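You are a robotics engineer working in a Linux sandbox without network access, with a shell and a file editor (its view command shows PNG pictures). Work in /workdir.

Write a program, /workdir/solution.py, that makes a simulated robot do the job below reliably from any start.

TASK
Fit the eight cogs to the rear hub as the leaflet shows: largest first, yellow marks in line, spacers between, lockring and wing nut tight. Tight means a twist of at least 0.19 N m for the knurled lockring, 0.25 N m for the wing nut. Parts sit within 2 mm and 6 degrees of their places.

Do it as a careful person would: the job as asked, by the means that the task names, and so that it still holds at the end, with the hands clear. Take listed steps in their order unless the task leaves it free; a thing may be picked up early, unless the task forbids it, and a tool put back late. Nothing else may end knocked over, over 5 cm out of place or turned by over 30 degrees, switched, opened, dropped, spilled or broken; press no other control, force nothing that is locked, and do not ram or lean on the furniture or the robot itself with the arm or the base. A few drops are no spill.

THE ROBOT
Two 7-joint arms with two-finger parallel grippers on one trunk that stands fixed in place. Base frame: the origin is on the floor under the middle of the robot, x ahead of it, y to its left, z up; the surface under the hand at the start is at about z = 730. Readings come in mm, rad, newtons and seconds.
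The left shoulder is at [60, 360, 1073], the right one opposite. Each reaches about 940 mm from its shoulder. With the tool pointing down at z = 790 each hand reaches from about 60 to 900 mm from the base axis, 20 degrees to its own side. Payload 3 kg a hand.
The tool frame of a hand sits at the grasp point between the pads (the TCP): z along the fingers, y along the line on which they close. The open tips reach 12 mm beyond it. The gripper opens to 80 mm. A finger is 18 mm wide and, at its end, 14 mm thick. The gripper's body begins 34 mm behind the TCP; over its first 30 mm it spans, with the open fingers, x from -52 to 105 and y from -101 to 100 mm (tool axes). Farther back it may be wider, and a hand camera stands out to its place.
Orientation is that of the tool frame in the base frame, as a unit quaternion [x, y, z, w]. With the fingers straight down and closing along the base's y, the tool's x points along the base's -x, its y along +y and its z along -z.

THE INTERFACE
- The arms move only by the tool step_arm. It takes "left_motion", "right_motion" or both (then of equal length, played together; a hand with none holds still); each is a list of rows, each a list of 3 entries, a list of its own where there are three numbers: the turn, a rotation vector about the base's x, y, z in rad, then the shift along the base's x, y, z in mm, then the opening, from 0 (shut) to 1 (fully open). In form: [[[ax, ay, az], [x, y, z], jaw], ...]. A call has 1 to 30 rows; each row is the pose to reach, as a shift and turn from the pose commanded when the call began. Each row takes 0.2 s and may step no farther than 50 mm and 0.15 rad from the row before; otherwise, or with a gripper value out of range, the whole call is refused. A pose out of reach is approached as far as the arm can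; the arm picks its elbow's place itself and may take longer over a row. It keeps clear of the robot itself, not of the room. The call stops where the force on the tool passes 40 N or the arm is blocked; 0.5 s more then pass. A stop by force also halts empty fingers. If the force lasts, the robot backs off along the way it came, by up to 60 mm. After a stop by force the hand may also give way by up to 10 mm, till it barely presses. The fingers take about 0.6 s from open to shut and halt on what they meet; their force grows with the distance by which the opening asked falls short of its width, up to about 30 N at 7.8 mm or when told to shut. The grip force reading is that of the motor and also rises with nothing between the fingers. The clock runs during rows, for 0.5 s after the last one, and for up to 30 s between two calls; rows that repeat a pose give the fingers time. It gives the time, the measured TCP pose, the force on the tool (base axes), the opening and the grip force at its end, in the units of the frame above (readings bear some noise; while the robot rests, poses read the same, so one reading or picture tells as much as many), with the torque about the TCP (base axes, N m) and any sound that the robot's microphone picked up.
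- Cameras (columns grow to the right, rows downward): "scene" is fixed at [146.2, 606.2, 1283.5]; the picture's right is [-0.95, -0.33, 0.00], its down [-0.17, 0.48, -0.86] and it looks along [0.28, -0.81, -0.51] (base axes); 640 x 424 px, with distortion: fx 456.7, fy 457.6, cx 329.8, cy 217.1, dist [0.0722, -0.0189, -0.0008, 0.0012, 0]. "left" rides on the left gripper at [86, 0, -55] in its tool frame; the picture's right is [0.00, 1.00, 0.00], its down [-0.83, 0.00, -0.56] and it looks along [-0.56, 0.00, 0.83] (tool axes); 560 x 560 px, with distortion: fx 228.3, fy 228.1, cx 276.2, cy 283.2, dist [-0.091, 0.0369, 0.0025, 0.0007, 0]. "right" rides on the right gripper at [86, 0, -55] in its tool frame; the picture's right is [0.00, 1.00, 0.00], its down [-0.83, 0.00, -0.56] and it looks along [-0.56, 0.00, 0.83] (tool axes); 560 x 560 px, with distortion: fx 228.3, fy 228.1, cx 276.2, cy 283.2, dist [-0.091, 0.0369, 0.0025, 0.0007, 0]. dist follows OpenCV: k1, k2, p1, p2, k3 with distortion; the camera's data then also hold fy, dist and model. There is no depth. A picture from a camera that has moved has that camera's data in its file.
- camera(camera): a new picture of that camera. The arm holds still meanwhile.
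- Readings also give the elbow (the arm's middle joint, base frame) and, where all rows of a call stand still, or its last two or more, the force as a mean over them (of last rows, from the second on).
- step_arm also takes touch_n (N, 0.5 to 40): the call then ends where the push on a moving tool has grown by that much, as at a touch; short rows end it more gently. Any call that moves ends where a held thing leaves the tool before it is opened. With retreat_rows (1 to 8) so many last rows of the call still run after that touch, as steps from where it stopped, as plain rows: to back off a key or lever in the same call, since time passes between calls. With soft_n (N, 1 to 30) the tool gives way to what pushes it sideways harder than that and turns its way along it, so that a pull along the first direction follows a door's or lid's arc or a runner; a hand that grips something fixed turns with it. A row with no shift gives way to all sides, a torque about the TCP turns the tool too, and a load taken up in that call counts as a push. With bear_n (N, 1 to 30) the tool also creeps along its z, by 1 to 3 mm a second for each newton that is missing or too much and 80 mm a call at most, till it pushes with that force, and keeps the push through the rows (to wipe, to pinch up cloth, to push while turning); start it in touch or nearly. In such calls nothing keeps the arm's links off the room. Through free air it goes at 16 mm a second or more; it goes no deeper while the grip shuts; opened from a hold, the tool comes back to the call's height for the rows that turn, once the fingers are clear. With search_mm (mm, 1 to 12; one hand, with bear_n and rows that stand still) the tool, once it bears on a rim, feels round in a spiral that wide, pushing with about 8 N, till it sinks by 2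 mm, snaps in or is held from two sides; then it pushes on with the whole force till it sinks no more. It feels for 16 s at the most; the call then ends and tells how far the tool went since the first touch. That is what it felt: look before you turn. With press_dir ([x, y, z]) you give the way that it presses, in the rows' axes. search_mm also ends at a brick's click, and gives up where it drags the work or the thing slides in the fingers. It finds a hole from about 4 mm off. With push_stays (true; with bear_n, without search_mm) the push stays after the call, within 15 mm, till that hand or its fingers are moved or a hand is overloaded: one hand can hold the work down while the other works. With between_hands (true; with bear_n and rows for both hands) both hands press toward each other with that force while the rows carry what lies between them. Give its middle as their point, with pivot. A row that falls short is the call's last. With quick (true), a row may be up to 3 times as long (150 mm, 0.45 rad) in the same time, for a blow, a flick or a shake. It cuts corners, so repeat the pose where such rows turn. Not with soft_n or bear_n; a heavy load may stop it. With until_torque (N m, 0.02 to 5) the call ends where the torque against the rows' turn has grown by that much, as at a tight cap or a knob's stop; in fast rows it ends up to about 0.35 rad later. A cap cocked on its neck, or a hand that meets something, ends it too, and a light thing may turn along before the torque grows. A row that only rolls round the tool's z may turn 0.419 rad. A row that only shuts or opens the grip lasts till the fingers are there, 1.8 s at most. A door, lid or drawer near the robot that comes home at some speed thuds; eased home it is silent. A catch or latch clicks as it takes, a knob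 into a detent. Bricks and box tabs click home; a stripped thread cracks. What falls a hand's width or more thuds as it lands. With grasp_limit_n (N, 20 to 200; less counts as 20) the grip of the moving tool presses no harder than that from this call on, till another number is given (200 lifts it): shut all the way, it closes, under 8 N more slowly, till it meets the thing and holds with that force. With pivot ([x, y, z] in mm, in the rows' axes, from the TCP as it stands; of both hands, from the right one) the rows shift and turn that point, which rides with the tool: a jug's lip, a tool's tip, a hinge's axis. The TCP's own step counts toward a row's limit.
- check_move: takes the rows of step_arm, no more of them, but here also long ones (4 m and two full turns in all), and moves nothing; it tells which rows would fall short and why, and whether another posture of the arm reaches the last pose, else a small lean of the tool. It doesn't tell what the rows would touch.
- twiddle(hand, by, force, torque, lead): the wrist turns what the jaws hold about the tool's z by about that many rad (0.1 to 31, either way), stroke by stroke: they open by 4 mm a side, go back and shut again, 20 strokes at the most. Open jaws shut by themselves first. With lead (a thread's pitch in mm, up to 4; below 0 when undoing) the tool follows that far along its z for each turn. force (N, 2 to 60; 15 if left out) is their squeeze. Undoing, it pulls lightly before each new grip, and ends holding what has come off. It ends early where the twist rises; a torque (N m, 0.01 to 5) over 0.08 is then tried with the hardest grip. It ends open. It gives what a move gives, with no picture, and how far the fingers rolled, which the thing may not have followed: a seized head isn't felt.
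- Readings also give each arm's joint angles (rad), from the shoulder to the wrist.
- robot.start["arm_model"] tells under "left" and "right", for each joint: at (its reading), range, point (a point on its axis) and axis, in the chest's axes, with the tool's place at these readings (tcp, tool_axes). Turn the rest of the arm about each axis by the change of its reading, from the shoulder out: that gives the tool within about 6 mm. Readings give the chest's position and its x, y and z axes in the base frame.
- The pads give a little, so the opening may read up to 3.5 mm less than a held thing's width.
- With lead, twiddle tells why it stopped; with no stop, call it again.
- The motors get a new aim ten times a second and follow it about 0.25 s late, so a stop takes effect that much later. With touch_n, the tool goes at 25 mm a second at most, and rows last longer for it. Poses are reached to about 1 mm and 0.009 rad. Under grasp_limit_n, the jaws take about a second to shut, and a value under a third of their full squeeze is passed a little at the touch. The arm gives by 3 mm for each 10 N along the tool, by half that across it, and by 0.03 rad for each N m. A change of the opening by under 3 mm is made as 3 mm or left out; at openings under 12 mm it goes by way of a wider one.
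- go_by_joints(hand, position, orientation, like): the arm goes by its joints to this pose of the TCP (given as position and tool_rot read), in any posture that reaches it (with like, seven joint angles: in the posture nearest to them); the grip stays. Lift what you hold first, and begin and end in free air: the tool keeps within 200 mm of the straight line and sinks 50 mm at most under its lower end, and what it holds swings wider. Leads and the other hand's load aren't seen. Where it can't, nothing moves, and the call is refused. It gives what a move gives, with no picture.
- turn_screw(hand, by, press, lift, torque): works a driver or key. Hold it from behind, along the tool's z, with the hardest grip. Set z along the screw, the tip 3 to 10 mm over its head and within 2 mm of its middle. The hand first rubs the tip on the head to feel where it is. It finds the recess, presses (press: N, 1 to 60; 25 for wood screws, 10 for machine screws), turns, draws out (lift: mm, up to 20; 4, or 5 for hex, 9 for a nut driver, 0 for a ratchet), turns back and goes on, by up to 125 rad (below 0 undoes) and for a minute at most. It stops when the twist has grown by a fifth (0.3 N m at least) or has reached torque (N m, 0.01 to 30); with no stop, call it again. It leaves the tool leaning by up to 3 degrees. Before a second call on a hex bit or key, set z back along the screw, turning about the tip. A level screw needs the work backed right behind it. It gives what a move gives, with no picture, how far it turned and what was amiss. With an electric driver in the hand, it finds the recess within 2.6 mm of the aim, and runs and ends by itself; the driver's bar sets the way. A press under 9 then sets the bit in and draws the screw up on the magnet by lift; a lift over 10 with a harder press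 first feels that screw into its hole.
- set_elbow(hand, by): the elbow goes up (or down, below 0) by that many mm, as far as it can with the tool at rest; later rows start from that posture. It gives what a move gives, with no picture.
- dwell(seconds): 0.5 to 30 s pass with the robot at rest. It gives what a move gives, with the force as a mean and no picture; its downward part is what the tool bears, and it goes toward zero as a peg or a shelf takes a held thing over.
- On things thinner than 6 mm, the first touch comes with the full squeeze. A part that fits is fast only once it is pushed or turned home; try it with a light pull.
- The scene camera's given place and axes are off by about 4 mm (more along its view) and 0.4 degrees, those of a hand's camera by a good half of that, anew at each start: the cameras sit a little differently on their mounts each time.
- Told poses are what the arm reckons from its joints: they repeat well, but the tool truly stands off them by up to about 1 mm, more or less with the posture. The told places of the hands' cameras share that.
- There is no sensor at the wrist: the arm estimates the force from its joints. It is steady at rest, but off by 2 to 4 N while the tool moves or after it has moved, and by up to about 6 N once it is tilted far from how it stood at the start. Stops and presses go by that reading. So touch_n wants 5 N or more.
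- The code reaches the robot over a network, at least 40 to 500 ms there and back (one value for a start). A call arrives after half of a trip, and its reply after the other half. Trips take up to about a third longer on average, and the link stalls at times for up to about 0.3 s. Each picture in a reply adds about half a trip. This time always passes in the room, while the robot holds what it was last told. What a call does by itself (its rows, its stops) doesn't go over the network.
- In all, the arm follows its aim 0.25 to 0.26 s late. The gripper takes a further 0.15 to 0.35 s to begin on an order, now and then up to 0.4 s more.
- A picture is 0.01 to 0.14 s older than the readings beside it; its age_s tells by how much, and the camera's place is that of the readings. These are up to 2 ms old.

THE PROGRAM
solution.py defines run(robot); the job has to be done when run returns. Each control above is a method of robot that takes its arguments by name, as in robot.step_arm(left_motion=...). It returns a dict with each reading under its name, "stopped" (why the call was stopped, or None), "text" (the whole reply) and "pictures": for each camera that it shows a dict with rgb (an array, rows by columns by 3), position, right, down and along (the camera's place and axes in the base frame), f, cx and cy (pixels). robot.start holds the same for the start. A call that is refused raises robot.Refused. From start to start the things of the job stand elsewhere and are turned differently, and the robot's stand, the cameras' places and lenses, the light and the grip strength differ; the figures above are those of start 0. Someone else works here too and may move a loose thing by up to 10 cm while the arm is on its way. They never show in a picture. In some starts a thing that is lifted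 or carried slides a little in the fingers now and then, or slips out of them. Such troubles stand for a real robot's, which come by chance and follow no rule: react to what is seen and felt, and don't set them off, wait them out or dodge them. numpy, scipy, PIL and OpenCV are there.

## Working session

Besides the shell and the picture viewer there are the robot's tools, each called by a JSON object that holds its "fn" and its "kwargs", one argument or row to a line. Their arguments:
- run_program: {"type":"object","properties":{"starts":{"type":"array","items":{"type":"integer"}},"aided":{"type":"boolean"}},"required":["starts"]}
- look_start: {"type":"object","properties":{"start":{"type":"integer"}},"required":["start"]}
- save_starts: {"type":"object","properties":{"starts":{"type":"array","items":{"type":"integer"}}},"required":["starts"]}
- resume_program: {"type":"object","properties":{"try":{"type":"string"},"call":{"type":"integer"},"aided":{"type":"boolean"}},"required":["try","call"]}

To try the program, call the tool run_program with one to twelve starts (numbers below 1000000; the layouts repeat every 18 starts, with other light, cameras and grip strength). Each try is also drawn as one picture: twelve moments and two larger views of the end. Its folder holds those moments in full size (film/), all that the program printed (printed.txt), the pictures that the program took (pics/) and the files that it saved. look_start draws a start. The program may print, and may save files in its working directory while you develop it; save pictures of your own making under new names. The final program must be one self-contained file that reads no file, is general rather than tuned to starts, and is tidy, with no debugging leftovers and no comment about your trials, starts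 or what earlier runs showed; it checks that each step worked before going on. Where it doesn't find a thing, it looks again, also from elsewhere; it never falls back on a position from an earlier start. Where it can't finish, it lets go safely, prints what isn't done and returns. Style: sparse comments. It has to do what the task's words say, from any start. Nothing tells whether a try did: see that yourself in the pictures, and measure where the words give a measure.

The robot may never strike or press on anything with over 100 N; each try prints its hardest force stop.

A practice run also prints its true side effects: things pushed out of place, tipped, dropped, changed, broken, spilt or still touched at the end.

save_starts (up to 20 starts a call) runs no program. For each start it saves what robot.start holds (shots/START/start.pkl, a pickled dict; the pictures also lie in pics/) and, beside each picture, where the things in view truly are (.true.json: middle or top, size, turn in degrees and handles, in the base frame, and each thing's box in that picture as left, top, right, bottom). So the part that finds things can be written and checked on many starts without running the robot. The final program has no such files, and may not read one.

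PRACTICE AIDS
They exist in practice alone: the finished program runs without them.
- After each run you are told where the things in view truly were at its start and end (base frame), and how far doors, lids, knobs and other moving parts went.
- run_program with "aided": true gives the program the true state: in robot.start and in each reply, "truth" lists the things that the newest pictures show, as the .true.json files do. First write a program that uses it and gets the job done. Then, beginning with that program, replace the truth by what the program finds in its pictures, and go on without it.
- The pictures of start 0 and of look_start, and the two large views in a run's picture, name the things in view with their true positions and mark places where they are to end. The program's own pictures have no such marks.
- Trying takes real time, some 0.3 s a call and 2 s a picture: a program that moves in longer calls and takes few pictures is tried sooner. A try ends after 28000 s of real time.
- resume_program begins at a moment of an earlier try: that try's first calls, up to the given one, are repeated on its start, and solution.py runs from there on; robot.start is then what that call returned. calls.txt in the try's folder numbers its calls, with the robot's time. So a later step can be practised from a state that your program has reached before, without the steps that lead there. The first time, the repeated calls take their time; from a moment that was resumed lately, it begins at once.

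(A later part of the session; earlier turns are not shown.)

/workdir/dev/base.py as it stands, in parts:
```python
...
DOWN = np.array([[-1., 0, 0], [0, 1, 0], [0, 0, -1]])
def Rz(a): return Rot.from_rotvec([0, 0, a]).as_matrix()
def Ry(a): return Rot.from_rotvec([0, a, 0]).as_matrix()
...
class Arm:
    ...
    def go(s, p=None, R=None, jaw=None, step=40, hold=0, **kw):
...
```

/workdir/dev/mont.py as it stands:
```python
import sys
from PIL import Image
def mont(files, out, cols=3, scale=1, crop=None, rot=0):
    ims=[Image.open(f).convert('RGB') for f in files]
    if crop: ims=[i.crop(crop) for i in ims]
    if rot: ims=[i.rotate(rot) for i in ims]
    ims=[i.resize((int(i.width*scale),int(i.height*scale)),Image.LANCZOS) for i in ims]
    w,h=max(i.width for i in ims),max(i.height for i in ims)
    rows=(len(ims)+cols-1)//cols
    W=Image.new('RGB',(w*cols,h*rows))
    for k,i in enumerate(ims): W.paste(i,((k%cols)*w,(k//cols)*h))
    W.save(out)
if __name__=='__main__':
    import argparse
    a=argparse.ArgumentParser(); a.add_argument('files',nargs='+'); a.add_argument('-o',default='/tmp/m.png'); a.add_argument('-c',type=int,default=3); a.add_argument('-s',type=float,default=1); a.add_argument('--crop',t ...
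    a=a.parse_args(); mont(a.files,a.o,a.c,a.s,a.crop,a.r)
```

View /tmp/m.png

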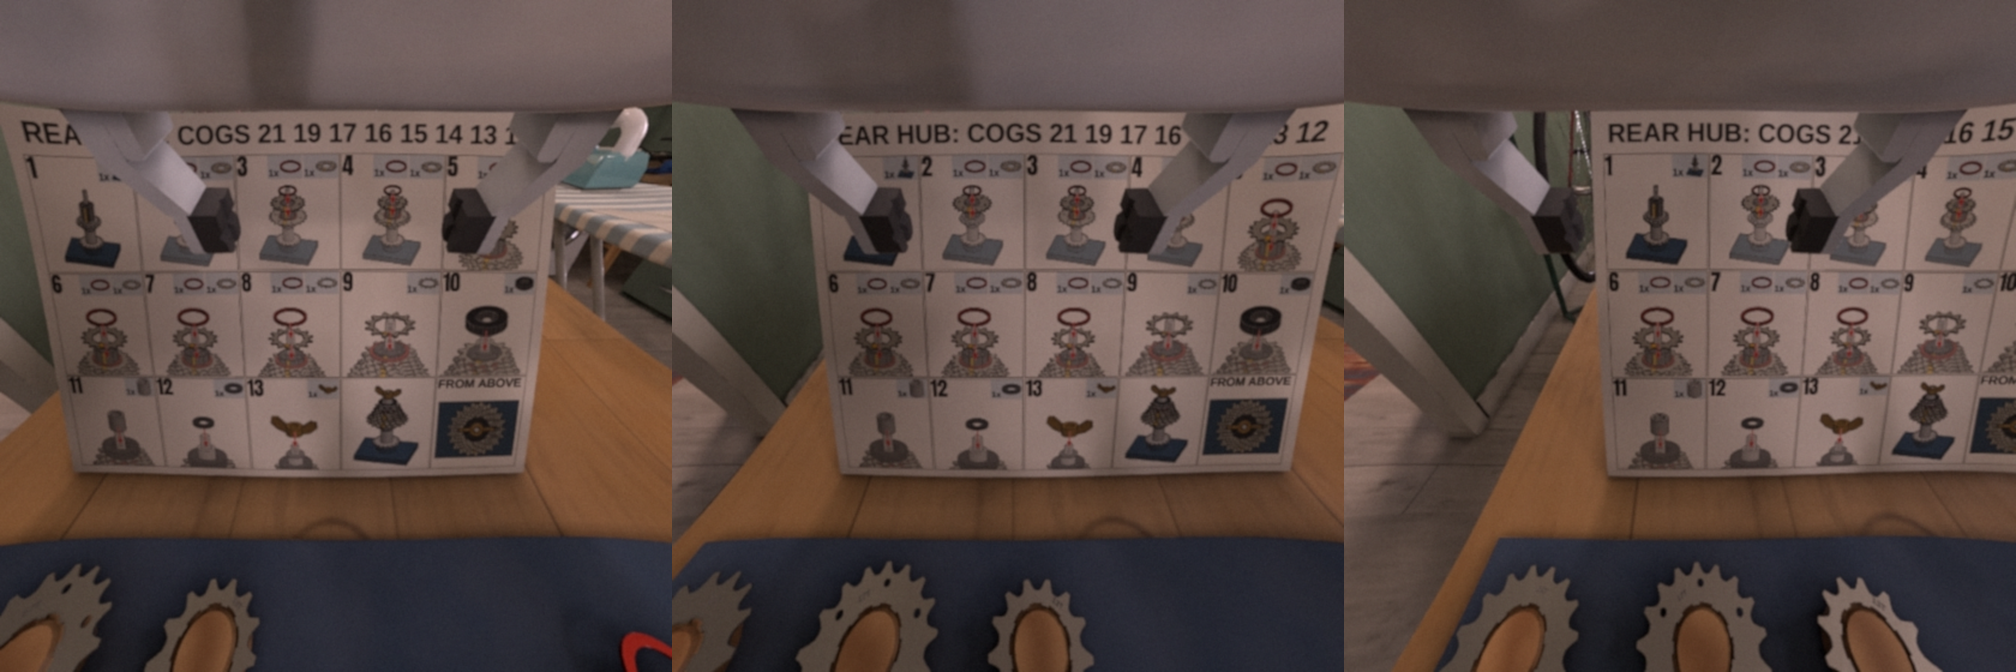

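```bash
cd /workdir; python3 dev/mont.py $(ls runs/002_start0/pics/*right.png | sed -n 5,11p) -s 1.1 -c 3 --crop 0 0 560 460
```

```text
(no output)
```

View /tmp/m.png

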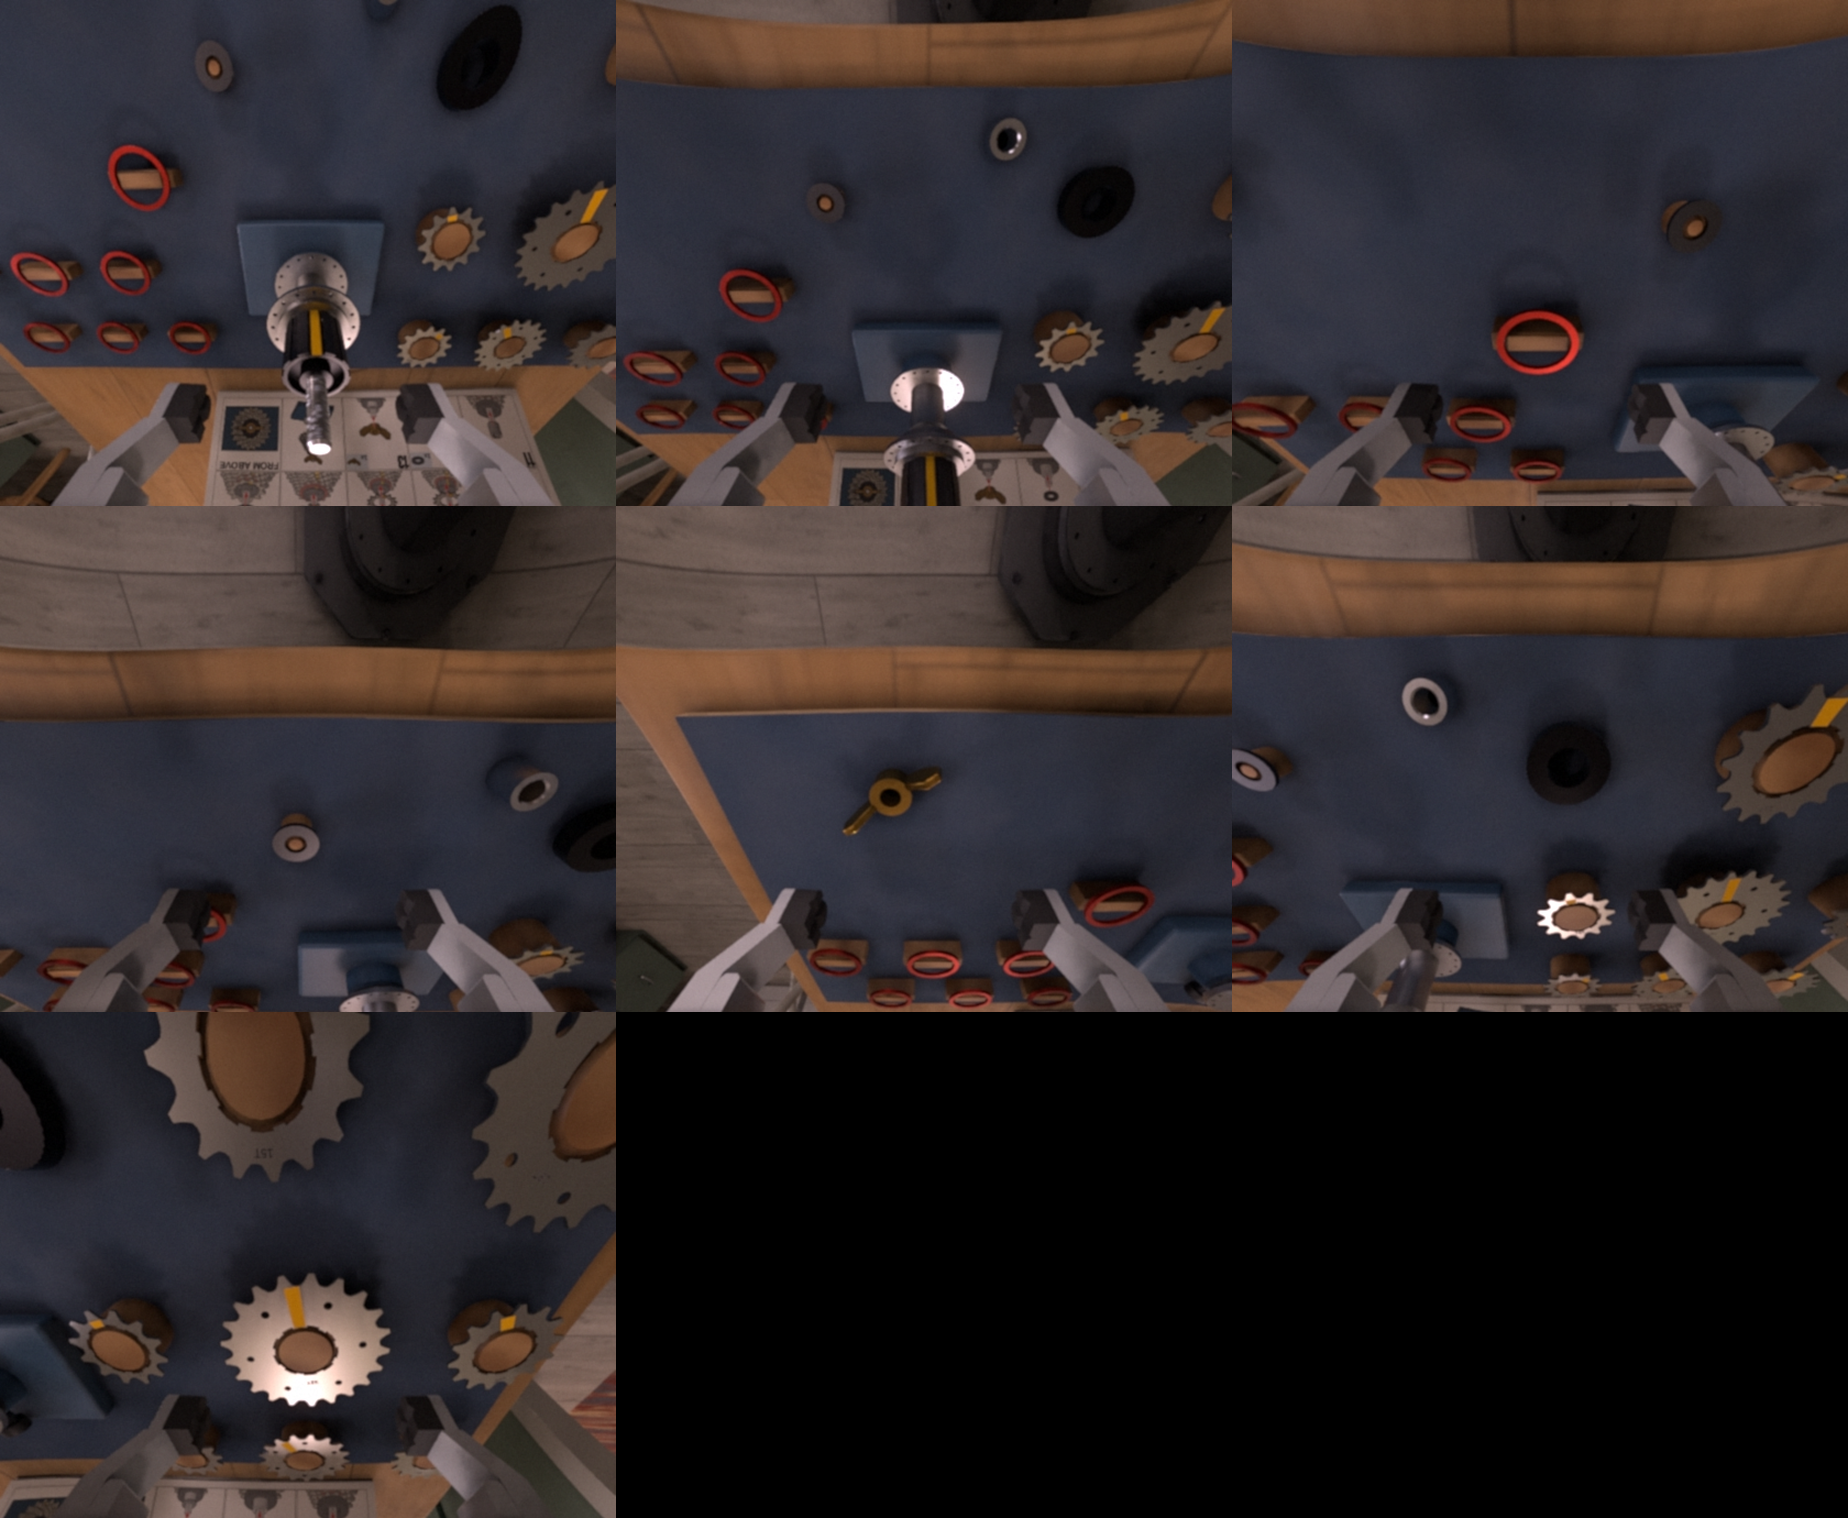

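```bash
cd /workdir; cat > dev/cam.py <<'EOF'
import numpy as np, cv2, json
class Cam:
    def __init__(s, d, rgb=None):
        s.p=np.array(d['position'],float)
        M=np.array([d['right'],d['down'],d['along']],float).T
        u,_,vt=np.linalg.svd(M); s.R=u@vt
        s.fx,s.fy,s.cx,s.cy=d['f'],d.get('fy',d['f']),d['cx'],d['cy']
        s.dist=np.array(d.get('dist',[0]*5),float)
        s.rgb=d.get('rgb',rgb)
    @staticmethod
    def load(png):
        return Cam(json.load(open(png[:-4]+'.json')), cv2.imread(png)[:,:,::-1].copy())
    def proj(s,P):
        q=(np.asarray(P,float)-s.p)@s.R
        z=np.maximum(q[...,2],1e-3)
        x,y=q[...,0]/z,q[...,1]/z
        k1,k2,p1,p2,k3=s.dist
        r2=x*x+y*y; g=1+r2*(k1+r2*(k2+r2*k3))
        return np.stack([s.fx*(x*g+2*p1*x*y+p2*(r2+2*x*x))+s.cx, s.fy*(y*g+p1*(r2+2*y*y)+2*p2*x*y)+s.cy],-1)
    def ray(s,uv):
        uv=np.asarray(uv,float)
        xd,yd=(uv[...,0]-s.cx)/s.fx,(uv[...,1]-s.cy)/s.fy
        k1,k2,p1,p2,k3=s.dist
        x,y=xd.copy(),yd.copy()
        for _ in range(30):
            r2=x*x+y*y; g=1+r2*(k1+r2*(k2+r2*k3))
            x,y=x+0.7*((xd-2*p1*x*y-p2*(r2+2*x*x))/g-x),y+0.7*((yd-p1*(r2+2*y*y)-2*p2*x*y)/g-y)
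        d=np.stack([x,y,np.ones_like(x)],-1)@s.R.T
        return d/np.linalg.norm(d,axis=-1,keepdims=True)
    def at(s,uv,z):
        d=s.ray(uv); return s.p+d*((z-s.p[2])/d[...,2])[...,None]
    def plane(s,o,ex,ey,w,h,res):
        a=(np.arange(int(w/res))+.5)*res-w/2; b=(np.arange(int(h/res))+.5)*res-h/2
        P=np.array(o,float)+a[None,:,None]*np.array(ex,float)+b[:,None,None]*np.array(ey,float)
        uv=s.proj(P).astype(np.float32)
        return cv2.remap(s.rgb,uv[...,0],uv[...,1],cv2.INTER_CUBIC)
    def top(s,c,w,h,res):
        # picture right = +y, down = +x (as the hand camera sees it)
        return s.plane(c,[0,1,0],[1,0,0],w,h,res)
def save(f,im): cv2.imwrite(f,np.ascontiguousarray(im[:,:,::-1]) if im.ndim==3 else im)
def grid(ims,cols):
    h=max(i.shape[0] for i in ims); w=max(i.shape[1] for i in ims)
    rows=(len(ims)+cols-1)//cols
    W=np.zeros((rows*h,cols*w,3),np.uint8)
    for k,i in enumerate(ims):
        if i.ndim==2: i=np.dstack([i]*3)
        W[(k//cols)*h:(k//cols)*h+i.shape[0],(k%cols)*w:(k%cols)*w+i.shape[1]]=i
    return W
def bright(im,g=0.7): return (255*(im/255.)**g).astype(np.uint8)
EOF
cat > /tmp/a.py <<'EOF'
import sys; sys.path.insert(0,'/workdir/dev')
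from cam import *
ims=[]
for s in range(18):
    d=[t for c in ['scene','left','right'] for t in json.load(open(f'shots/{s}/pics/000_{c}.true.json'))['things'] if t['name'].startswith('twenty')][0]['centre']
    c=Cam.load(f'shots/{s}/pics/000_scene.png')
    im=bright(c.top([d[0]-20,d[1]-200,745],820,460,1.35))
    cv2.putText(im,str(s),(5,20),0,0.7,(255,255,0),2)
    ims.append(im)
save('/tmp/m.png',grid(ims,3))
EOF
python3 /tmp/a.py
```

```text
(no output)
```

View /tmp/m.png

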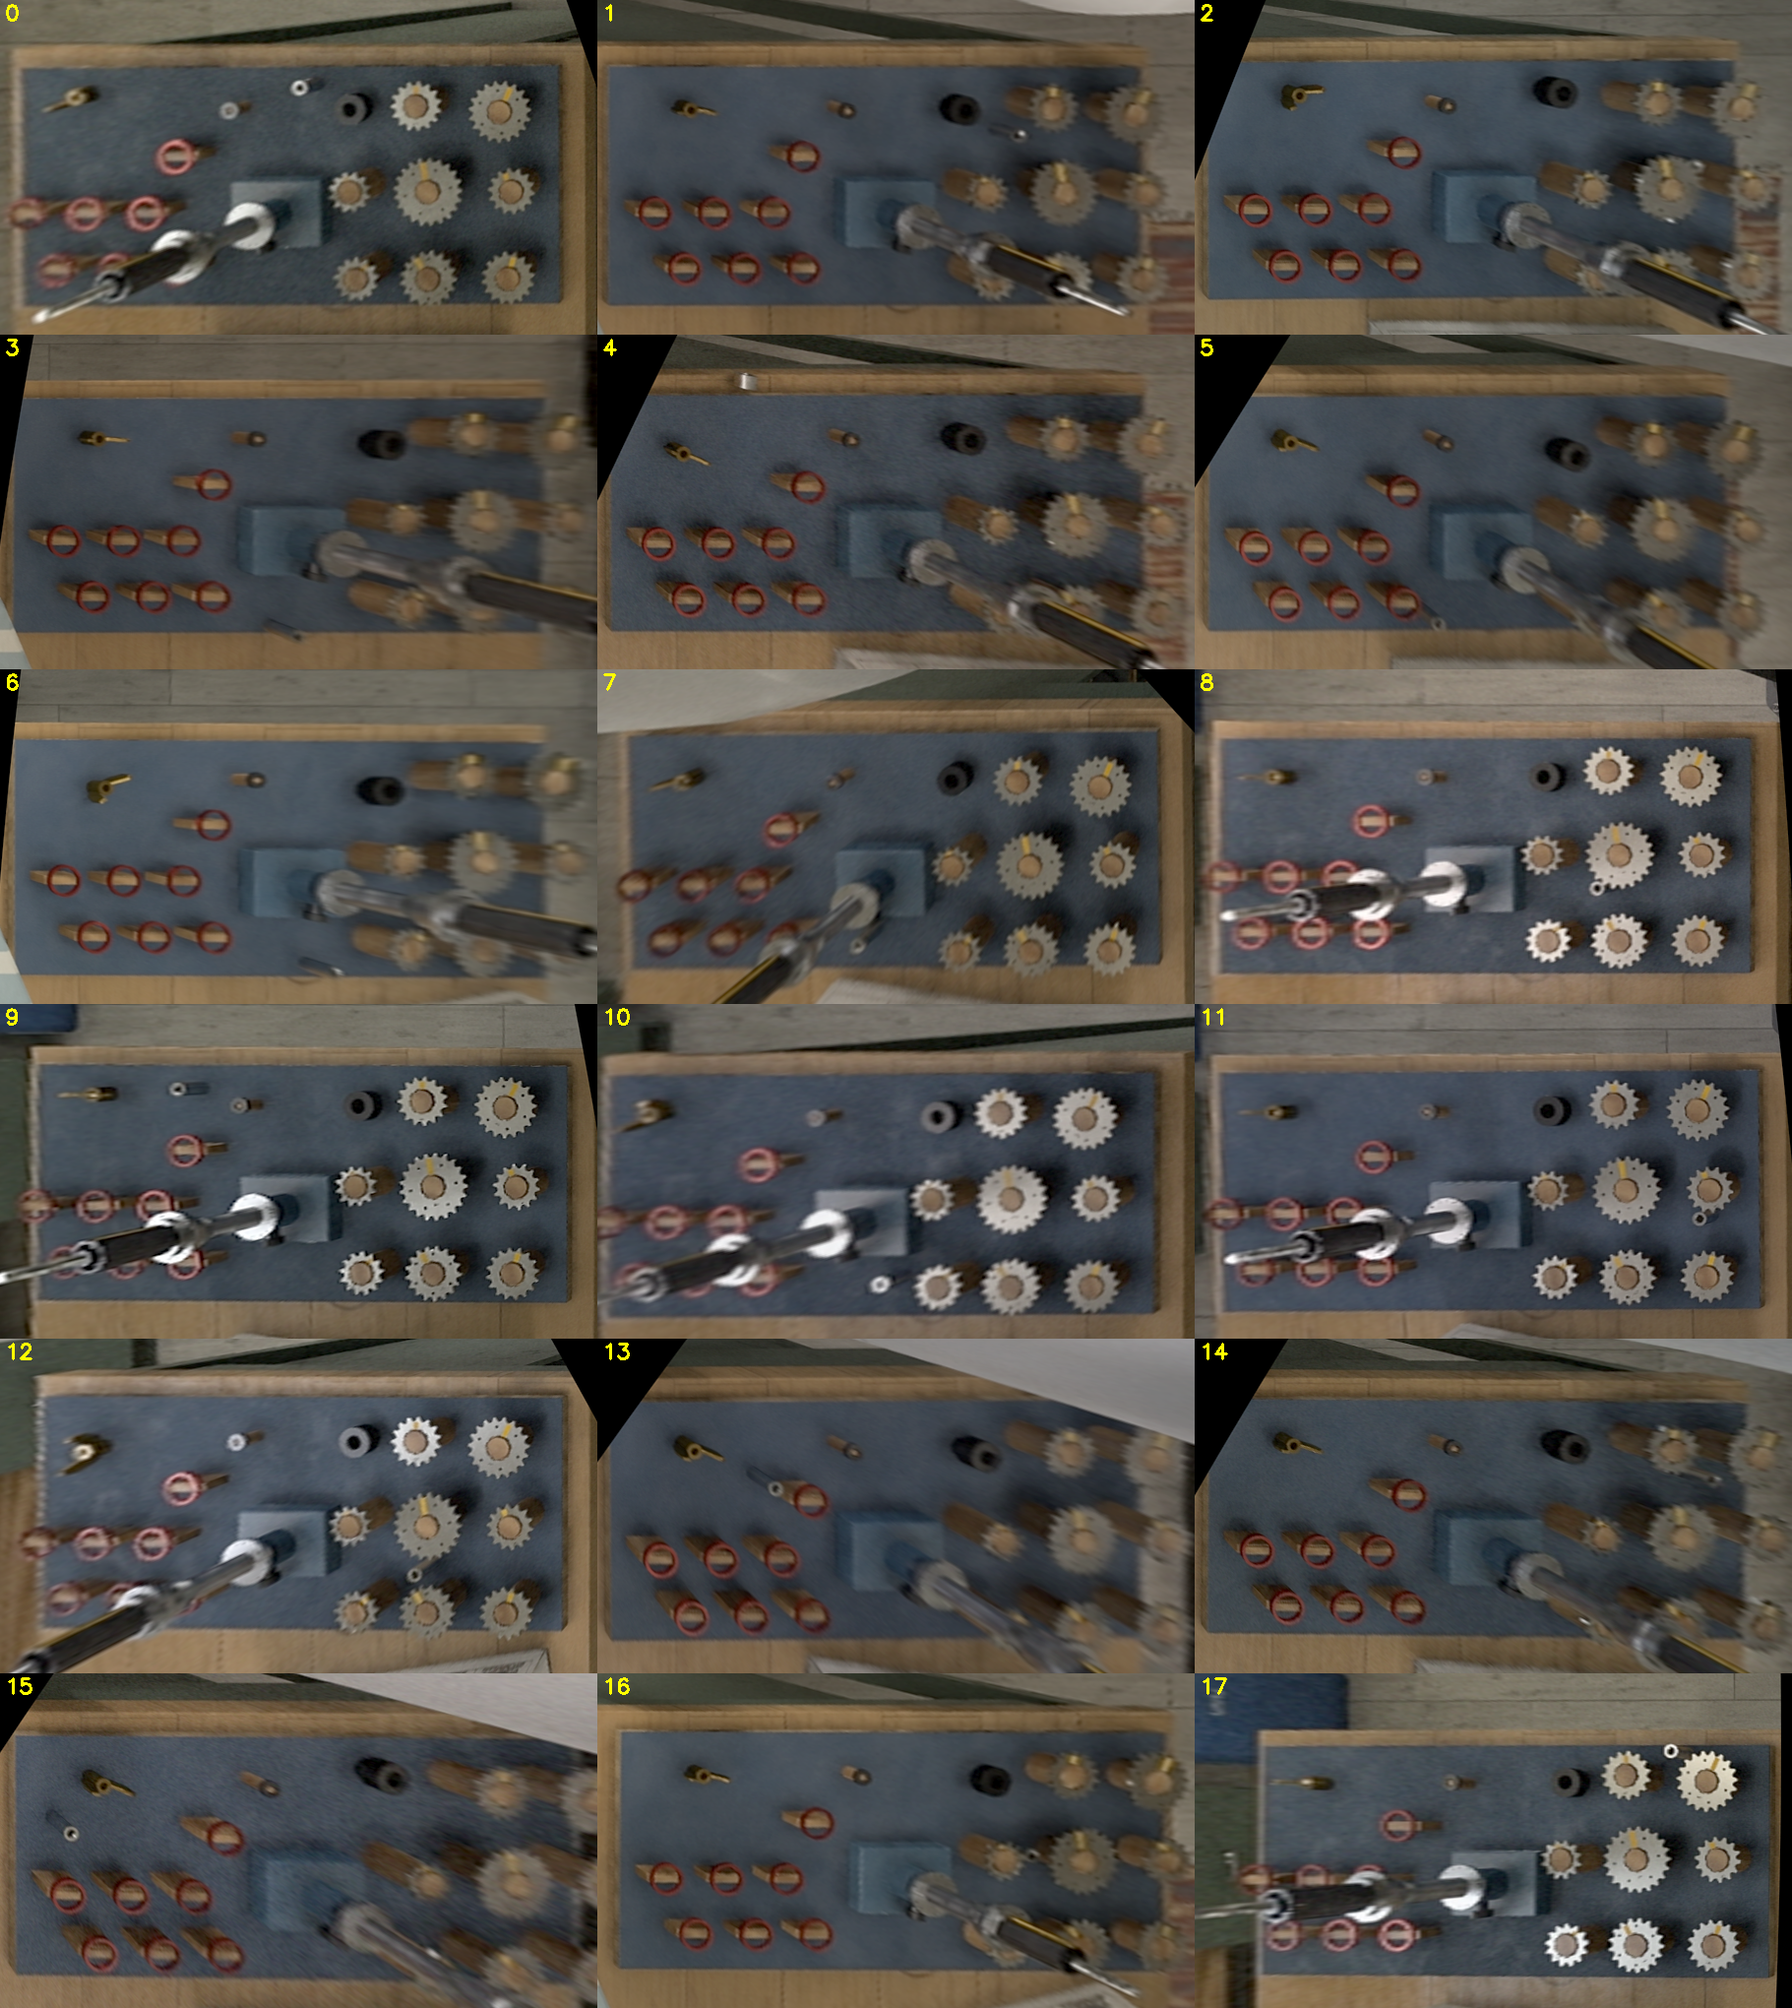

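```bash
cd /workdir; cat dev/base.py > solution.py; cat >> solution.py <<'EOF'

def ori(yaw, tilt):
    return Rz(np.radians(yaw)) @ Ry(np.radians(tilt)) @ DOWN

def run(robot):
    L, R = Arm(robot, 'left'), Arm(robot, 'right')
    def snap(tag, cam='right'):
        o = robot.camera(camera=cam)
        print(tag, o[cam + '_position'], o[cam + '_tool_rot'], o[cam + '_joint angles'])
    L.go([450, 330, 1080], DOWN)
    H = np.array([480, -170, 0.])
    for yaw, tilt, z in [(0, 0, 925), (0, 34, 925), (60, 34, 925), (120, 34, 925), (180, 34, 925), (90, 0, 925), (-60, 34, 925), (-90, 0, 925)]:
        R.go(H + [0, 0, z + 30], ori(yaw, tilt))
        R.go(H + [0, 0, z], ori(yaw, tilt), hold=1)
        snap(('hub', yaw, tilt, z))
    R.go([400, -170, 960], ori(0, 0))
    R.go([420, -170, 900], ori(0, -15), hold=1); snap('side hi')
    R.go([420, -170, 860], ori(0, -15), hold=1); snap('side mid')
    R.go([420, -170, 820], ori(0, -10), hold=1); snap('side lo')
    R.go([400, -170, 960], ori(0, 0))
    for name, p in [('sleeve', (309, -126)), ('lock', (340, -70)), ('washer', (340, -220)), ('wing', (325, -430)), ('spacer', (400, -290))]:
        R.go([p[0], p[1], 860], ori(0, 0))
        R.go([p[0], p[1], 785], ori(0, 34), hold=1); snap(name + ' top')
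        R.go([p[0], p[1], 785], ori(0, 0), hold=1); snap(name + ' obl')
        R.go([p[0] - 50, p[1], 790], ori(0, -8), hold=1); snap(name + ' side')
        R.go([p[0], p[1], 860], ori(0, 0))
    R.go([400, -300, 1000], ori(0, 0))
    for name, p in [('21', (445, 50)), ('19', (340, 145)), ('12', (445, -53))]:
        L.go([p[0], p[1], 900], ori(0, 0))
        L.go([p[0], p[1], 790], ori(0, 34), hold=1); snap(name + ' top', 'left')
        L.go([p[0] - 60, p[1], 795], ori(0, -5), hold=1); snap(name + ' side', 'left')
        L.go([p[0], p[1], 900], ori(0, 0))
    L.go([450, 330, 1080], DOWN)
    R.go([430, -20, 1000], ori(0, 0))
    L.go([430, 190, 960], ori(-90, -45), hold=1); snap('hand', 'left')
    R.go([430, -20, 1000], ori(90, 0), hold=1); snap('hand', 'left')
    R.go(jaw=0, hold=4); snap('hand shut', 'left'); snap('hand shut')
    robot.camera(camera='scene')
EOF
```

```text
(no output)
```

{"fn": "run_program", "kwargs": {
  "starts": [0]
}}

```text
start 0: the program crashed; ended at 5 s after 4 calls; force stops 0; side effects: none; picture: runs/003_start0/film.png
truly, at the start (base frame, mm): twenty-one tooth cog middle [445.0, 50.0, 762.0], turned -80.0 degrees; cog spacer middle [550.0, -290.0, 756.0], turned -90.0 degrees; nineteen tooth cog middle [340.0, 145.0, 762.0], turned -115.0 degrees; cog spacer middle [550.0, -370.0, 756.0], turned -90.0 degrees; seventeen tooth cog middle [560.0, 50.0, 762.0], turned -60.0 degrees; cog spacer middle [550.0, -450.0, 756.0], turned -90.0 degrees; sixteen tooth cog middle [560.0, 155.0, 762.0], turned -105.0 degrees; cog spacer middle [475.0, -330.0, 756.0], turned -90.0 degrees; fifteen tooth cog middle [332.0, 35.0, 762.0], turned -90.0 degrees; cog spacer middle [475.0, -410.0, 756.0], turned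 -90.0 degrees; fourteen tooth cog middle [445.0, 160.0, 762.0], turned -70.0 degrees; cog spacer middle [475.0, -490.0, 756.0], turned -90.0 degrees; thirteen tooth cog middle [560.0, -45.0, 762.0], turned -125.0 degrees; cog spacer middle [400.0, -290.0, 756.0], turned -90.0 degrees; twelve tooth cog middle [445.0, -53.0, 762.0], turned -75.0 degrees; axle sleeve middle [309.0, -126.0, 748.0], turned 16.0 degrees
truly, at the end (base frame, mm): twenty-one tooth cog middle [445.0, 50.0, 762.0], turned -80.0 degrees; cog spacer middle [550.0, -290.0, 756.0], turned -90.0 degrees; nineteen tooth cog middle [340.0, 145.0, 762.0], turned -115.0 degrees; cog spacer middle [550.0, -370.0, 756.0], turned -90.0 degrees; seventeen tooth cog middle [560.0, 50.0, 762.0], turned -60.0 degrees; cog spacer middle [550.0, -450.0, 756.0], turned -90.0 degrees; sixteen tooth cog middle [560.0, 155.0, 762.0], turned -105.0 degrees; cog spacer middle [475.0, -330.0, 756.0], turned -90.0 degrees; fifteen tooth cog middle [332.0, 35.0, 762.0], turned -90.0 degrees; cog spacer middle [475.0, -410.0, 756.0], turned -90.0 degrees; fourteen tooth cog middle [445.0, 160.0, 762.0], turned -70.0 degrees; cog spacer middle [475.0, -490.0, 756.0], turned -90.0 degrees; thirteen tooth cog middle [560.0, -45.0, 762.0], turned -125.0 degrees; cog spacer middle [400.0, -290.0, 756.0], turned -90.0 degrees; twelve tooth cog middle [445.0, -53.0, 762.0], turned -75.0 degrees; axle sleeve middle [309.0, -126.0, 748.0], turned 16.0 degrees
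Traceback (most recent call last):
  File "solution.py", line 55, in run
    snap(('hub', yaw, tilt, z))
    ~~~~^^^^^^^^^^^^^^^^^^^^^^^
  File "solution.py", line 49, in snap
    print(tag, o[cam + '_position'], o[cam + '_tool_rot'], o[cam + '_joint angles'])
               ~^^^^^^^^^^^^^^^^^^^
KeyError: 'right_position'
```

```bash
cd /workdir; python3 - <<'EOF'
s=open('solution.py').read()
s=s.replace("""        print(tag, o[cam + '_position']""","""        o = (R if cam == 'right' else L).last
        print(tag, o[cam + '_position']""")
open('solution.py','w').write(s)
EOF
```

```text
(no output)
```

{"fn": "run_program", "kwargs": {
  "starts": [0],
  "aided": true
}}

```text
start 0: the program ran to its end; ended at 133 s after 102 calls; force stops 1, the hardest at 40 N; side effects: none; picture: runs/004_start0/film.png
truly, at the start (base frame, mm): twenty-one tooth cog middle [445.0, 50.0, 762.0], turned -80.0 degrees; cog spacer middle [550.0, -290.0, 756.0], turned -90.0 degrees; nineteen tooth cog middle [340.0, 145.0, 762.0], turned -115.0 degrees; cog spacer middle [550.0, -370.0, 756.0], turned -90.0 degrees; seventeen tooth cog middle [560.0, 50.0, 762.0], turned -60.0 degrees; cog spacer middle [550.0, -450.0, 756.0], turned -90.0 degrees; sixteen tooth cog middle [560.0, 155.0, 762.0], turned -105.0 degrees; cog spacer middle [475.0, -330.0, 756.0], turned -90.0 degrees; fifteen tooth cog middle [332.0, 35.0, 762.0], turned -90.0 degrees; cog spacer middle [475.0, -410.0, 756.0], turned -90.0 degrees; fourteen tooth cog middle [445.0, 160.0, 762.0], turned -70.0 degrees; cog spacer middle [475.0, -490.0, 756.0], turned -90.0 degrees; thirteen tooth cog middle [560.0, -45.0, 762.0], turned -125.0 degrees; cog spacer middle [400.0, -290.0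, 756.0], turned -90.0 degrees; twelve tooth cog middle [445.0, -53.0, 762.0], turned -75.0 degrees; axle sleeve middle [309.0, -126.0, 748.0], turned 16.0 degrees
truly, at the end (base frame, mm): twenty-one tooth cog middle [445.0, 50.0, 762.0], turned -80.0 degrees; cog spacer middle [550.0, -290.0, 756.0], turned -90.0 degrees; nineteen tooth cog middle [340.0, 145.0, 762.0], turned -115.0 degrees; cog spacer middle [550.0, -370.0, 756.0], turned -90.0 degrees; seventeen tooth cog middle [560.0, 50.0, 762.0], turned -60.0 degrees; cog spacer middle [550.0, -450.0, 756.0], turned -90.0 degrees; sixteen tooth cog middle [560.0, 155.0, 762.0], turned -105.0 degrees; cog spacer middle [475.0, -330.0, 756.0], turned -90.0 degrees; fifteen tooth cog middle [332.0, 35.0, 762.0], turned -90.0 degrees; cog spacer middle [475.0, -410.0, 756.0], turned -90.0 degrees; fourteen tooth cog middle [445.0, 160.0, 762.0], turned -70.0 degrees; cog spacer middle [475.0, -490.0, 756.0], turned -90.0 degrees; thirteen tooth cog middle [560.0, -45.0, 762.0], turned -125.0 degrees; cog spacer middle [400.0, -290.0, 756.0], turned -90.0 degrees; twelve tooth cog middle [445.0, -53.0, 762.0], turned -75.0 degrees; axle sleeve middle [309.0, -126.0, 748.0], turned 16.0 degrees
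8, 0.0, 0.069] [1.585, 0.267, -0.517, 2.822, 0.377, 0.023, 0.712]
washer top [339.7, -220.7, 785.2] [-0.002, 0.956, -0.001, -0.293] [2.395, -0.552, -2.168, 2.587, -0.382, 0.876, 0.628]
washer obl [339.7, -220.4, 785.6] [0.001, 1.0, 0.0, -0.001] [2.67, -0.243, -2.478, 2.864, -1.049, 0.171, 1.222]
washer side [289.3, -220.3, 789.8] [-0.002, 0.998, -0.001, 0.07] [2.646, -0.188, -2.423, 2.902, -1.824, 0.159, 2.019]
wing top [281.5, -430.0, 783.9] [-0.002, 1.0, 0.002, 0.004] [1.96, -0.161, -2.684, 2.995, -1.562, 0.063, 0.829]
wing obl [281.2, -429.8, 783.9] [-0.001, 0.994, 0.0, 0.11] [1.567, -0.297, -2.299, 2.883, -2.552, 0.122, 1.778]
wing side [281.3, -429.9, 783.9] [-0.001, 0.994, 0.0, 0.109] [1.569, -0.295, -2.3, 2.883, -2.548, 0.12, 1.775]
STOP stopped in row 2 (right hand): the arm was blocked (arm near the robot's body); the commanded pose is now the measured one
spacer top [310.5, -422.1, 818.0] [0.0, 0.997, -0.002, 0.076] [1.941, -0.038, -2.608, 2.972, -1.752, -0.073, 1.091]
spacer obl [310.6, -421.8, 817.7] [0.0, 0.997, -0.001, 0.08] [1.925, -0.056, -2.587, 2.946, -1.871, -0.072, 1.213]
spacer side [292.5, -422.1, 819.4] [0.002, 0.994, -0.003, 0.107] [1.506, -0.096, -2.077, 2.866, -2.583, -0.054, 2.011]
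21 top [444.9, 50.3, 790.0] [-0.001, 0.956, 0.002, -0.292] [0.318, 0.602, 0.269, 2.011, 0.18, 1.063, 0.45]
21 side [385.4, 49.6, 795.1] [-0.002, 0.999, -0.001, 0.042] [0.759, 0.312, -0.019, 2.576, -0.26, 0.195, 0.997]
19 top [339.9, 144.8, 789.9] [0.0, 0.957, -0.001, -0.291] [0.574, 0.319, -0.028, 2.496, 0.394, 0.885, 0.206]
19 side [280.1, 144.2, 795.2] [-0.002, 0.999, 0.002, 0.045] [1.382, 0.127, -0.583, 3.007, -0.115, -0.031, 0.925]
STOP stopped in row 5 (left hand): the force on the tool passed its limit at 40 N (the readings are from after the stop); the commanded pose is now the measured one
12 top [444.5, -54.2, 836.8] [0.001, 0.986, 0.0, -0.167] [1.307, 0.611, -0.586, 1.93, 0.648, 1.056, 0.333]
12 side [384.6, -52.4, 795.7] [-0.003, 0.999, 0.001, 0.044] [1.621, 0.559, -0.623, 2.293, 0.625, 0.408, 0.506]
hand [429.1, 190.1, 960.4] [0.651, 0.654, -0.271, 0.273] [1.491, -1.388, -1.609, 2.74, -1.014, 0.728, -0.757]
hand [429.1, 190.1, 960.4] [0.651, 0.654, -0.271, 0.273] [1.491, -1.388, -1.609, 2.74, -1.014, 0.728, -0.757]
hand shut [429.1, 190.1, 960.4] [0.651, 0.654, -0.271, 0.273] [1.491, -1.388, -1.609, 2.74, -1.014, 0.728, -0.757]
hand shut [301.3, -418.4, 931.8] [-0.263, 0.959, 0.025, 0.101] [2.323, 0.25, -2.859, 2.756, -2.67, -0.572, 1.674]
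```

```bash
cd /workdir; cat runs/004_start0/printed.txt | head -24; ls runs/004_start0/pics/*.png | wc -l; python3 dev/mont.py $(ls runs/004_start0/pics/*right.png | sed -n 2,13p) -s 1 -c 4 --crop 40 60 520 520
```

```text
('hub', 0, 0, 925) [479.9, -170.1, 925.3] [-0.001, 1.0, 0.0, 0.0] [0.183, -0.017, 0.241, 2.517, 0.007, 0.642, 0.419]
('hub', 0, 34, 925) [479.8, -170.7, 925.0] [-0.003, 0.956, 0.001, -0.292] [0.145, 0.272, 0.209, 2.086, 0.148, 1.349, 0.283]
('hub', 60, 34, 925) [479.1, -170.4, 925.1] [-0.479, 0.828, -0.147, -0.254] [0.241, 0.257, 0.305, 2.121, -0.354, 1.337, -0.309]
('hub', 120, 34, 925) [479.7, -170.8, 925.1] [0.828, -0.478, 0.253, 0.148] [0.241, 0.042, 0.347, 2.457, -0.827, 0.887, -0.887]
('hub', 180, 34, 925) [479.7, -170.6, 925.4] [0.956, 0.0, 0.293, 0.002] [0.106, -0.047, 0.208, 2.625, -1.613, 0.169, -1.26]
('hub', 90, 0, 925) [479.5, -170.3, 925.2] [0.708, -0.706, 0.0, 0.003] [0.246, -0.017, 0.178, 2.517, 0.003, 0.648, -1.148]
('hub', -60, 34, 925) [479.7, -170.2, 925.1] [0.477, 0.828, 0.149, -0.254] [0.173, 0.082, 0.077, 2.395, 0.705, 0.976, 0.799]
('hub', -90, 0, 925) [479.2, -170.4, 925.4] [0.707, 0.707, 0.0, 0.002] [0.22, -0.021, 0.206, 2.52, -0.002, 0.641, 1.998]
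side hi [420.0, -170.3, 900.6] [-0.001, 0.991, -0.002, 0.13] [0.188, -0.138, 0.279, 2.831, -0.38, 0.225, 0.829]
side mid [419.9, -170.6, 860.0] [-0.001, 0.991, -0.002, 0.13] [0.049, 0.026, 0.326, 2.779, -0.84, 0.145, 1.194]
side lo [419.6, -170.3, 820.0] [0.0, 0.996, 0.0, 0.086] [0.051, 0.185, 0.295, 2.712, -0.892, 0.143, 1.215]
sleeve top [308.7, -126.2, 785.6] [0.001, 0.956, -0.001, -0.292] [0.04, 0.356, 0.539, 2.56, 0.197, 0.784, 0.424]
sleeve obl [309.0, -126.3, 785.2] [0.0, 1.0, 0.001, 0.001] [0.532, 0.194, 0.14, 2.866, -0.307, 0.087, 0.976]
sleeve side [259.1, -126.1, 790.5] [-0.002, 0.998, 0.002, 0.069] [1.475, 0.204, -0.78, 2.918, -1.077, -0.065, 1.789]
lock top [339.4, -70.6, 785.0] [-0.002, 0.956, -0.001, -0.294] [0.948, 0.426, -0.255, 2.344, 0.579, 0.967, 0.209]
lock obl [340.1, -70.9, 784.8] [-0.001, 1.0, -0.001, 0.001] [1.241, 0.3, -0.337, 2.669, 0.471, 0.211, 0.456]
lock side [290.3, -71.0, 790.5] [0.001, 0.998, 0.0, 0.069] [1.585, 0.267, -0.517, 2.822, 0.377, 0.023, 0.712]
washer top [339.7, -220.7, 785.2] [-0.002, 0.956, -0.001, -0.293] [2.395, -0.552, -2.168, 2.587, -0.382, 0.876, 0.628]
washer obl [339.7, -220.4, 785.6] [0.001, 1.0, 0.0, -0.001] [2.67, -0.243, -2.478, 2.864, -1.049, 0.171, 1.222]
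washer side [289.3, -220.3, 789.8] [-0.002, 0.998, -0.001, 0.07] [2.646, -0.188, -2.423, 2.902, -1.824, 0.159, 2.019]
wing top [281.5, -430.0, 783.9] [-0.002, 1.0, 0.002, 0.004] [1.96, -0.161, -2.684, 2.995, -1.562, 0.063, 0.829]
wing obl [281.2, -429.8, 783.9] [-0.001, 0.994, 0.0, 0.11] [1.567, -0.297, -2.299, 2.883, -2.552, 0.122, 1.778]
wing side [281.3, -429.9, 783.9] [-0.001, 0.994, 0.0, 0.109] [1.569, -0.295, -2.3, 2.883, -2.548, 0.12, 1.775]
STOP stopped in row 2 (right hand): the arm was blocked (arm near the robot's body); the commanded pose is now the measured one
40
```

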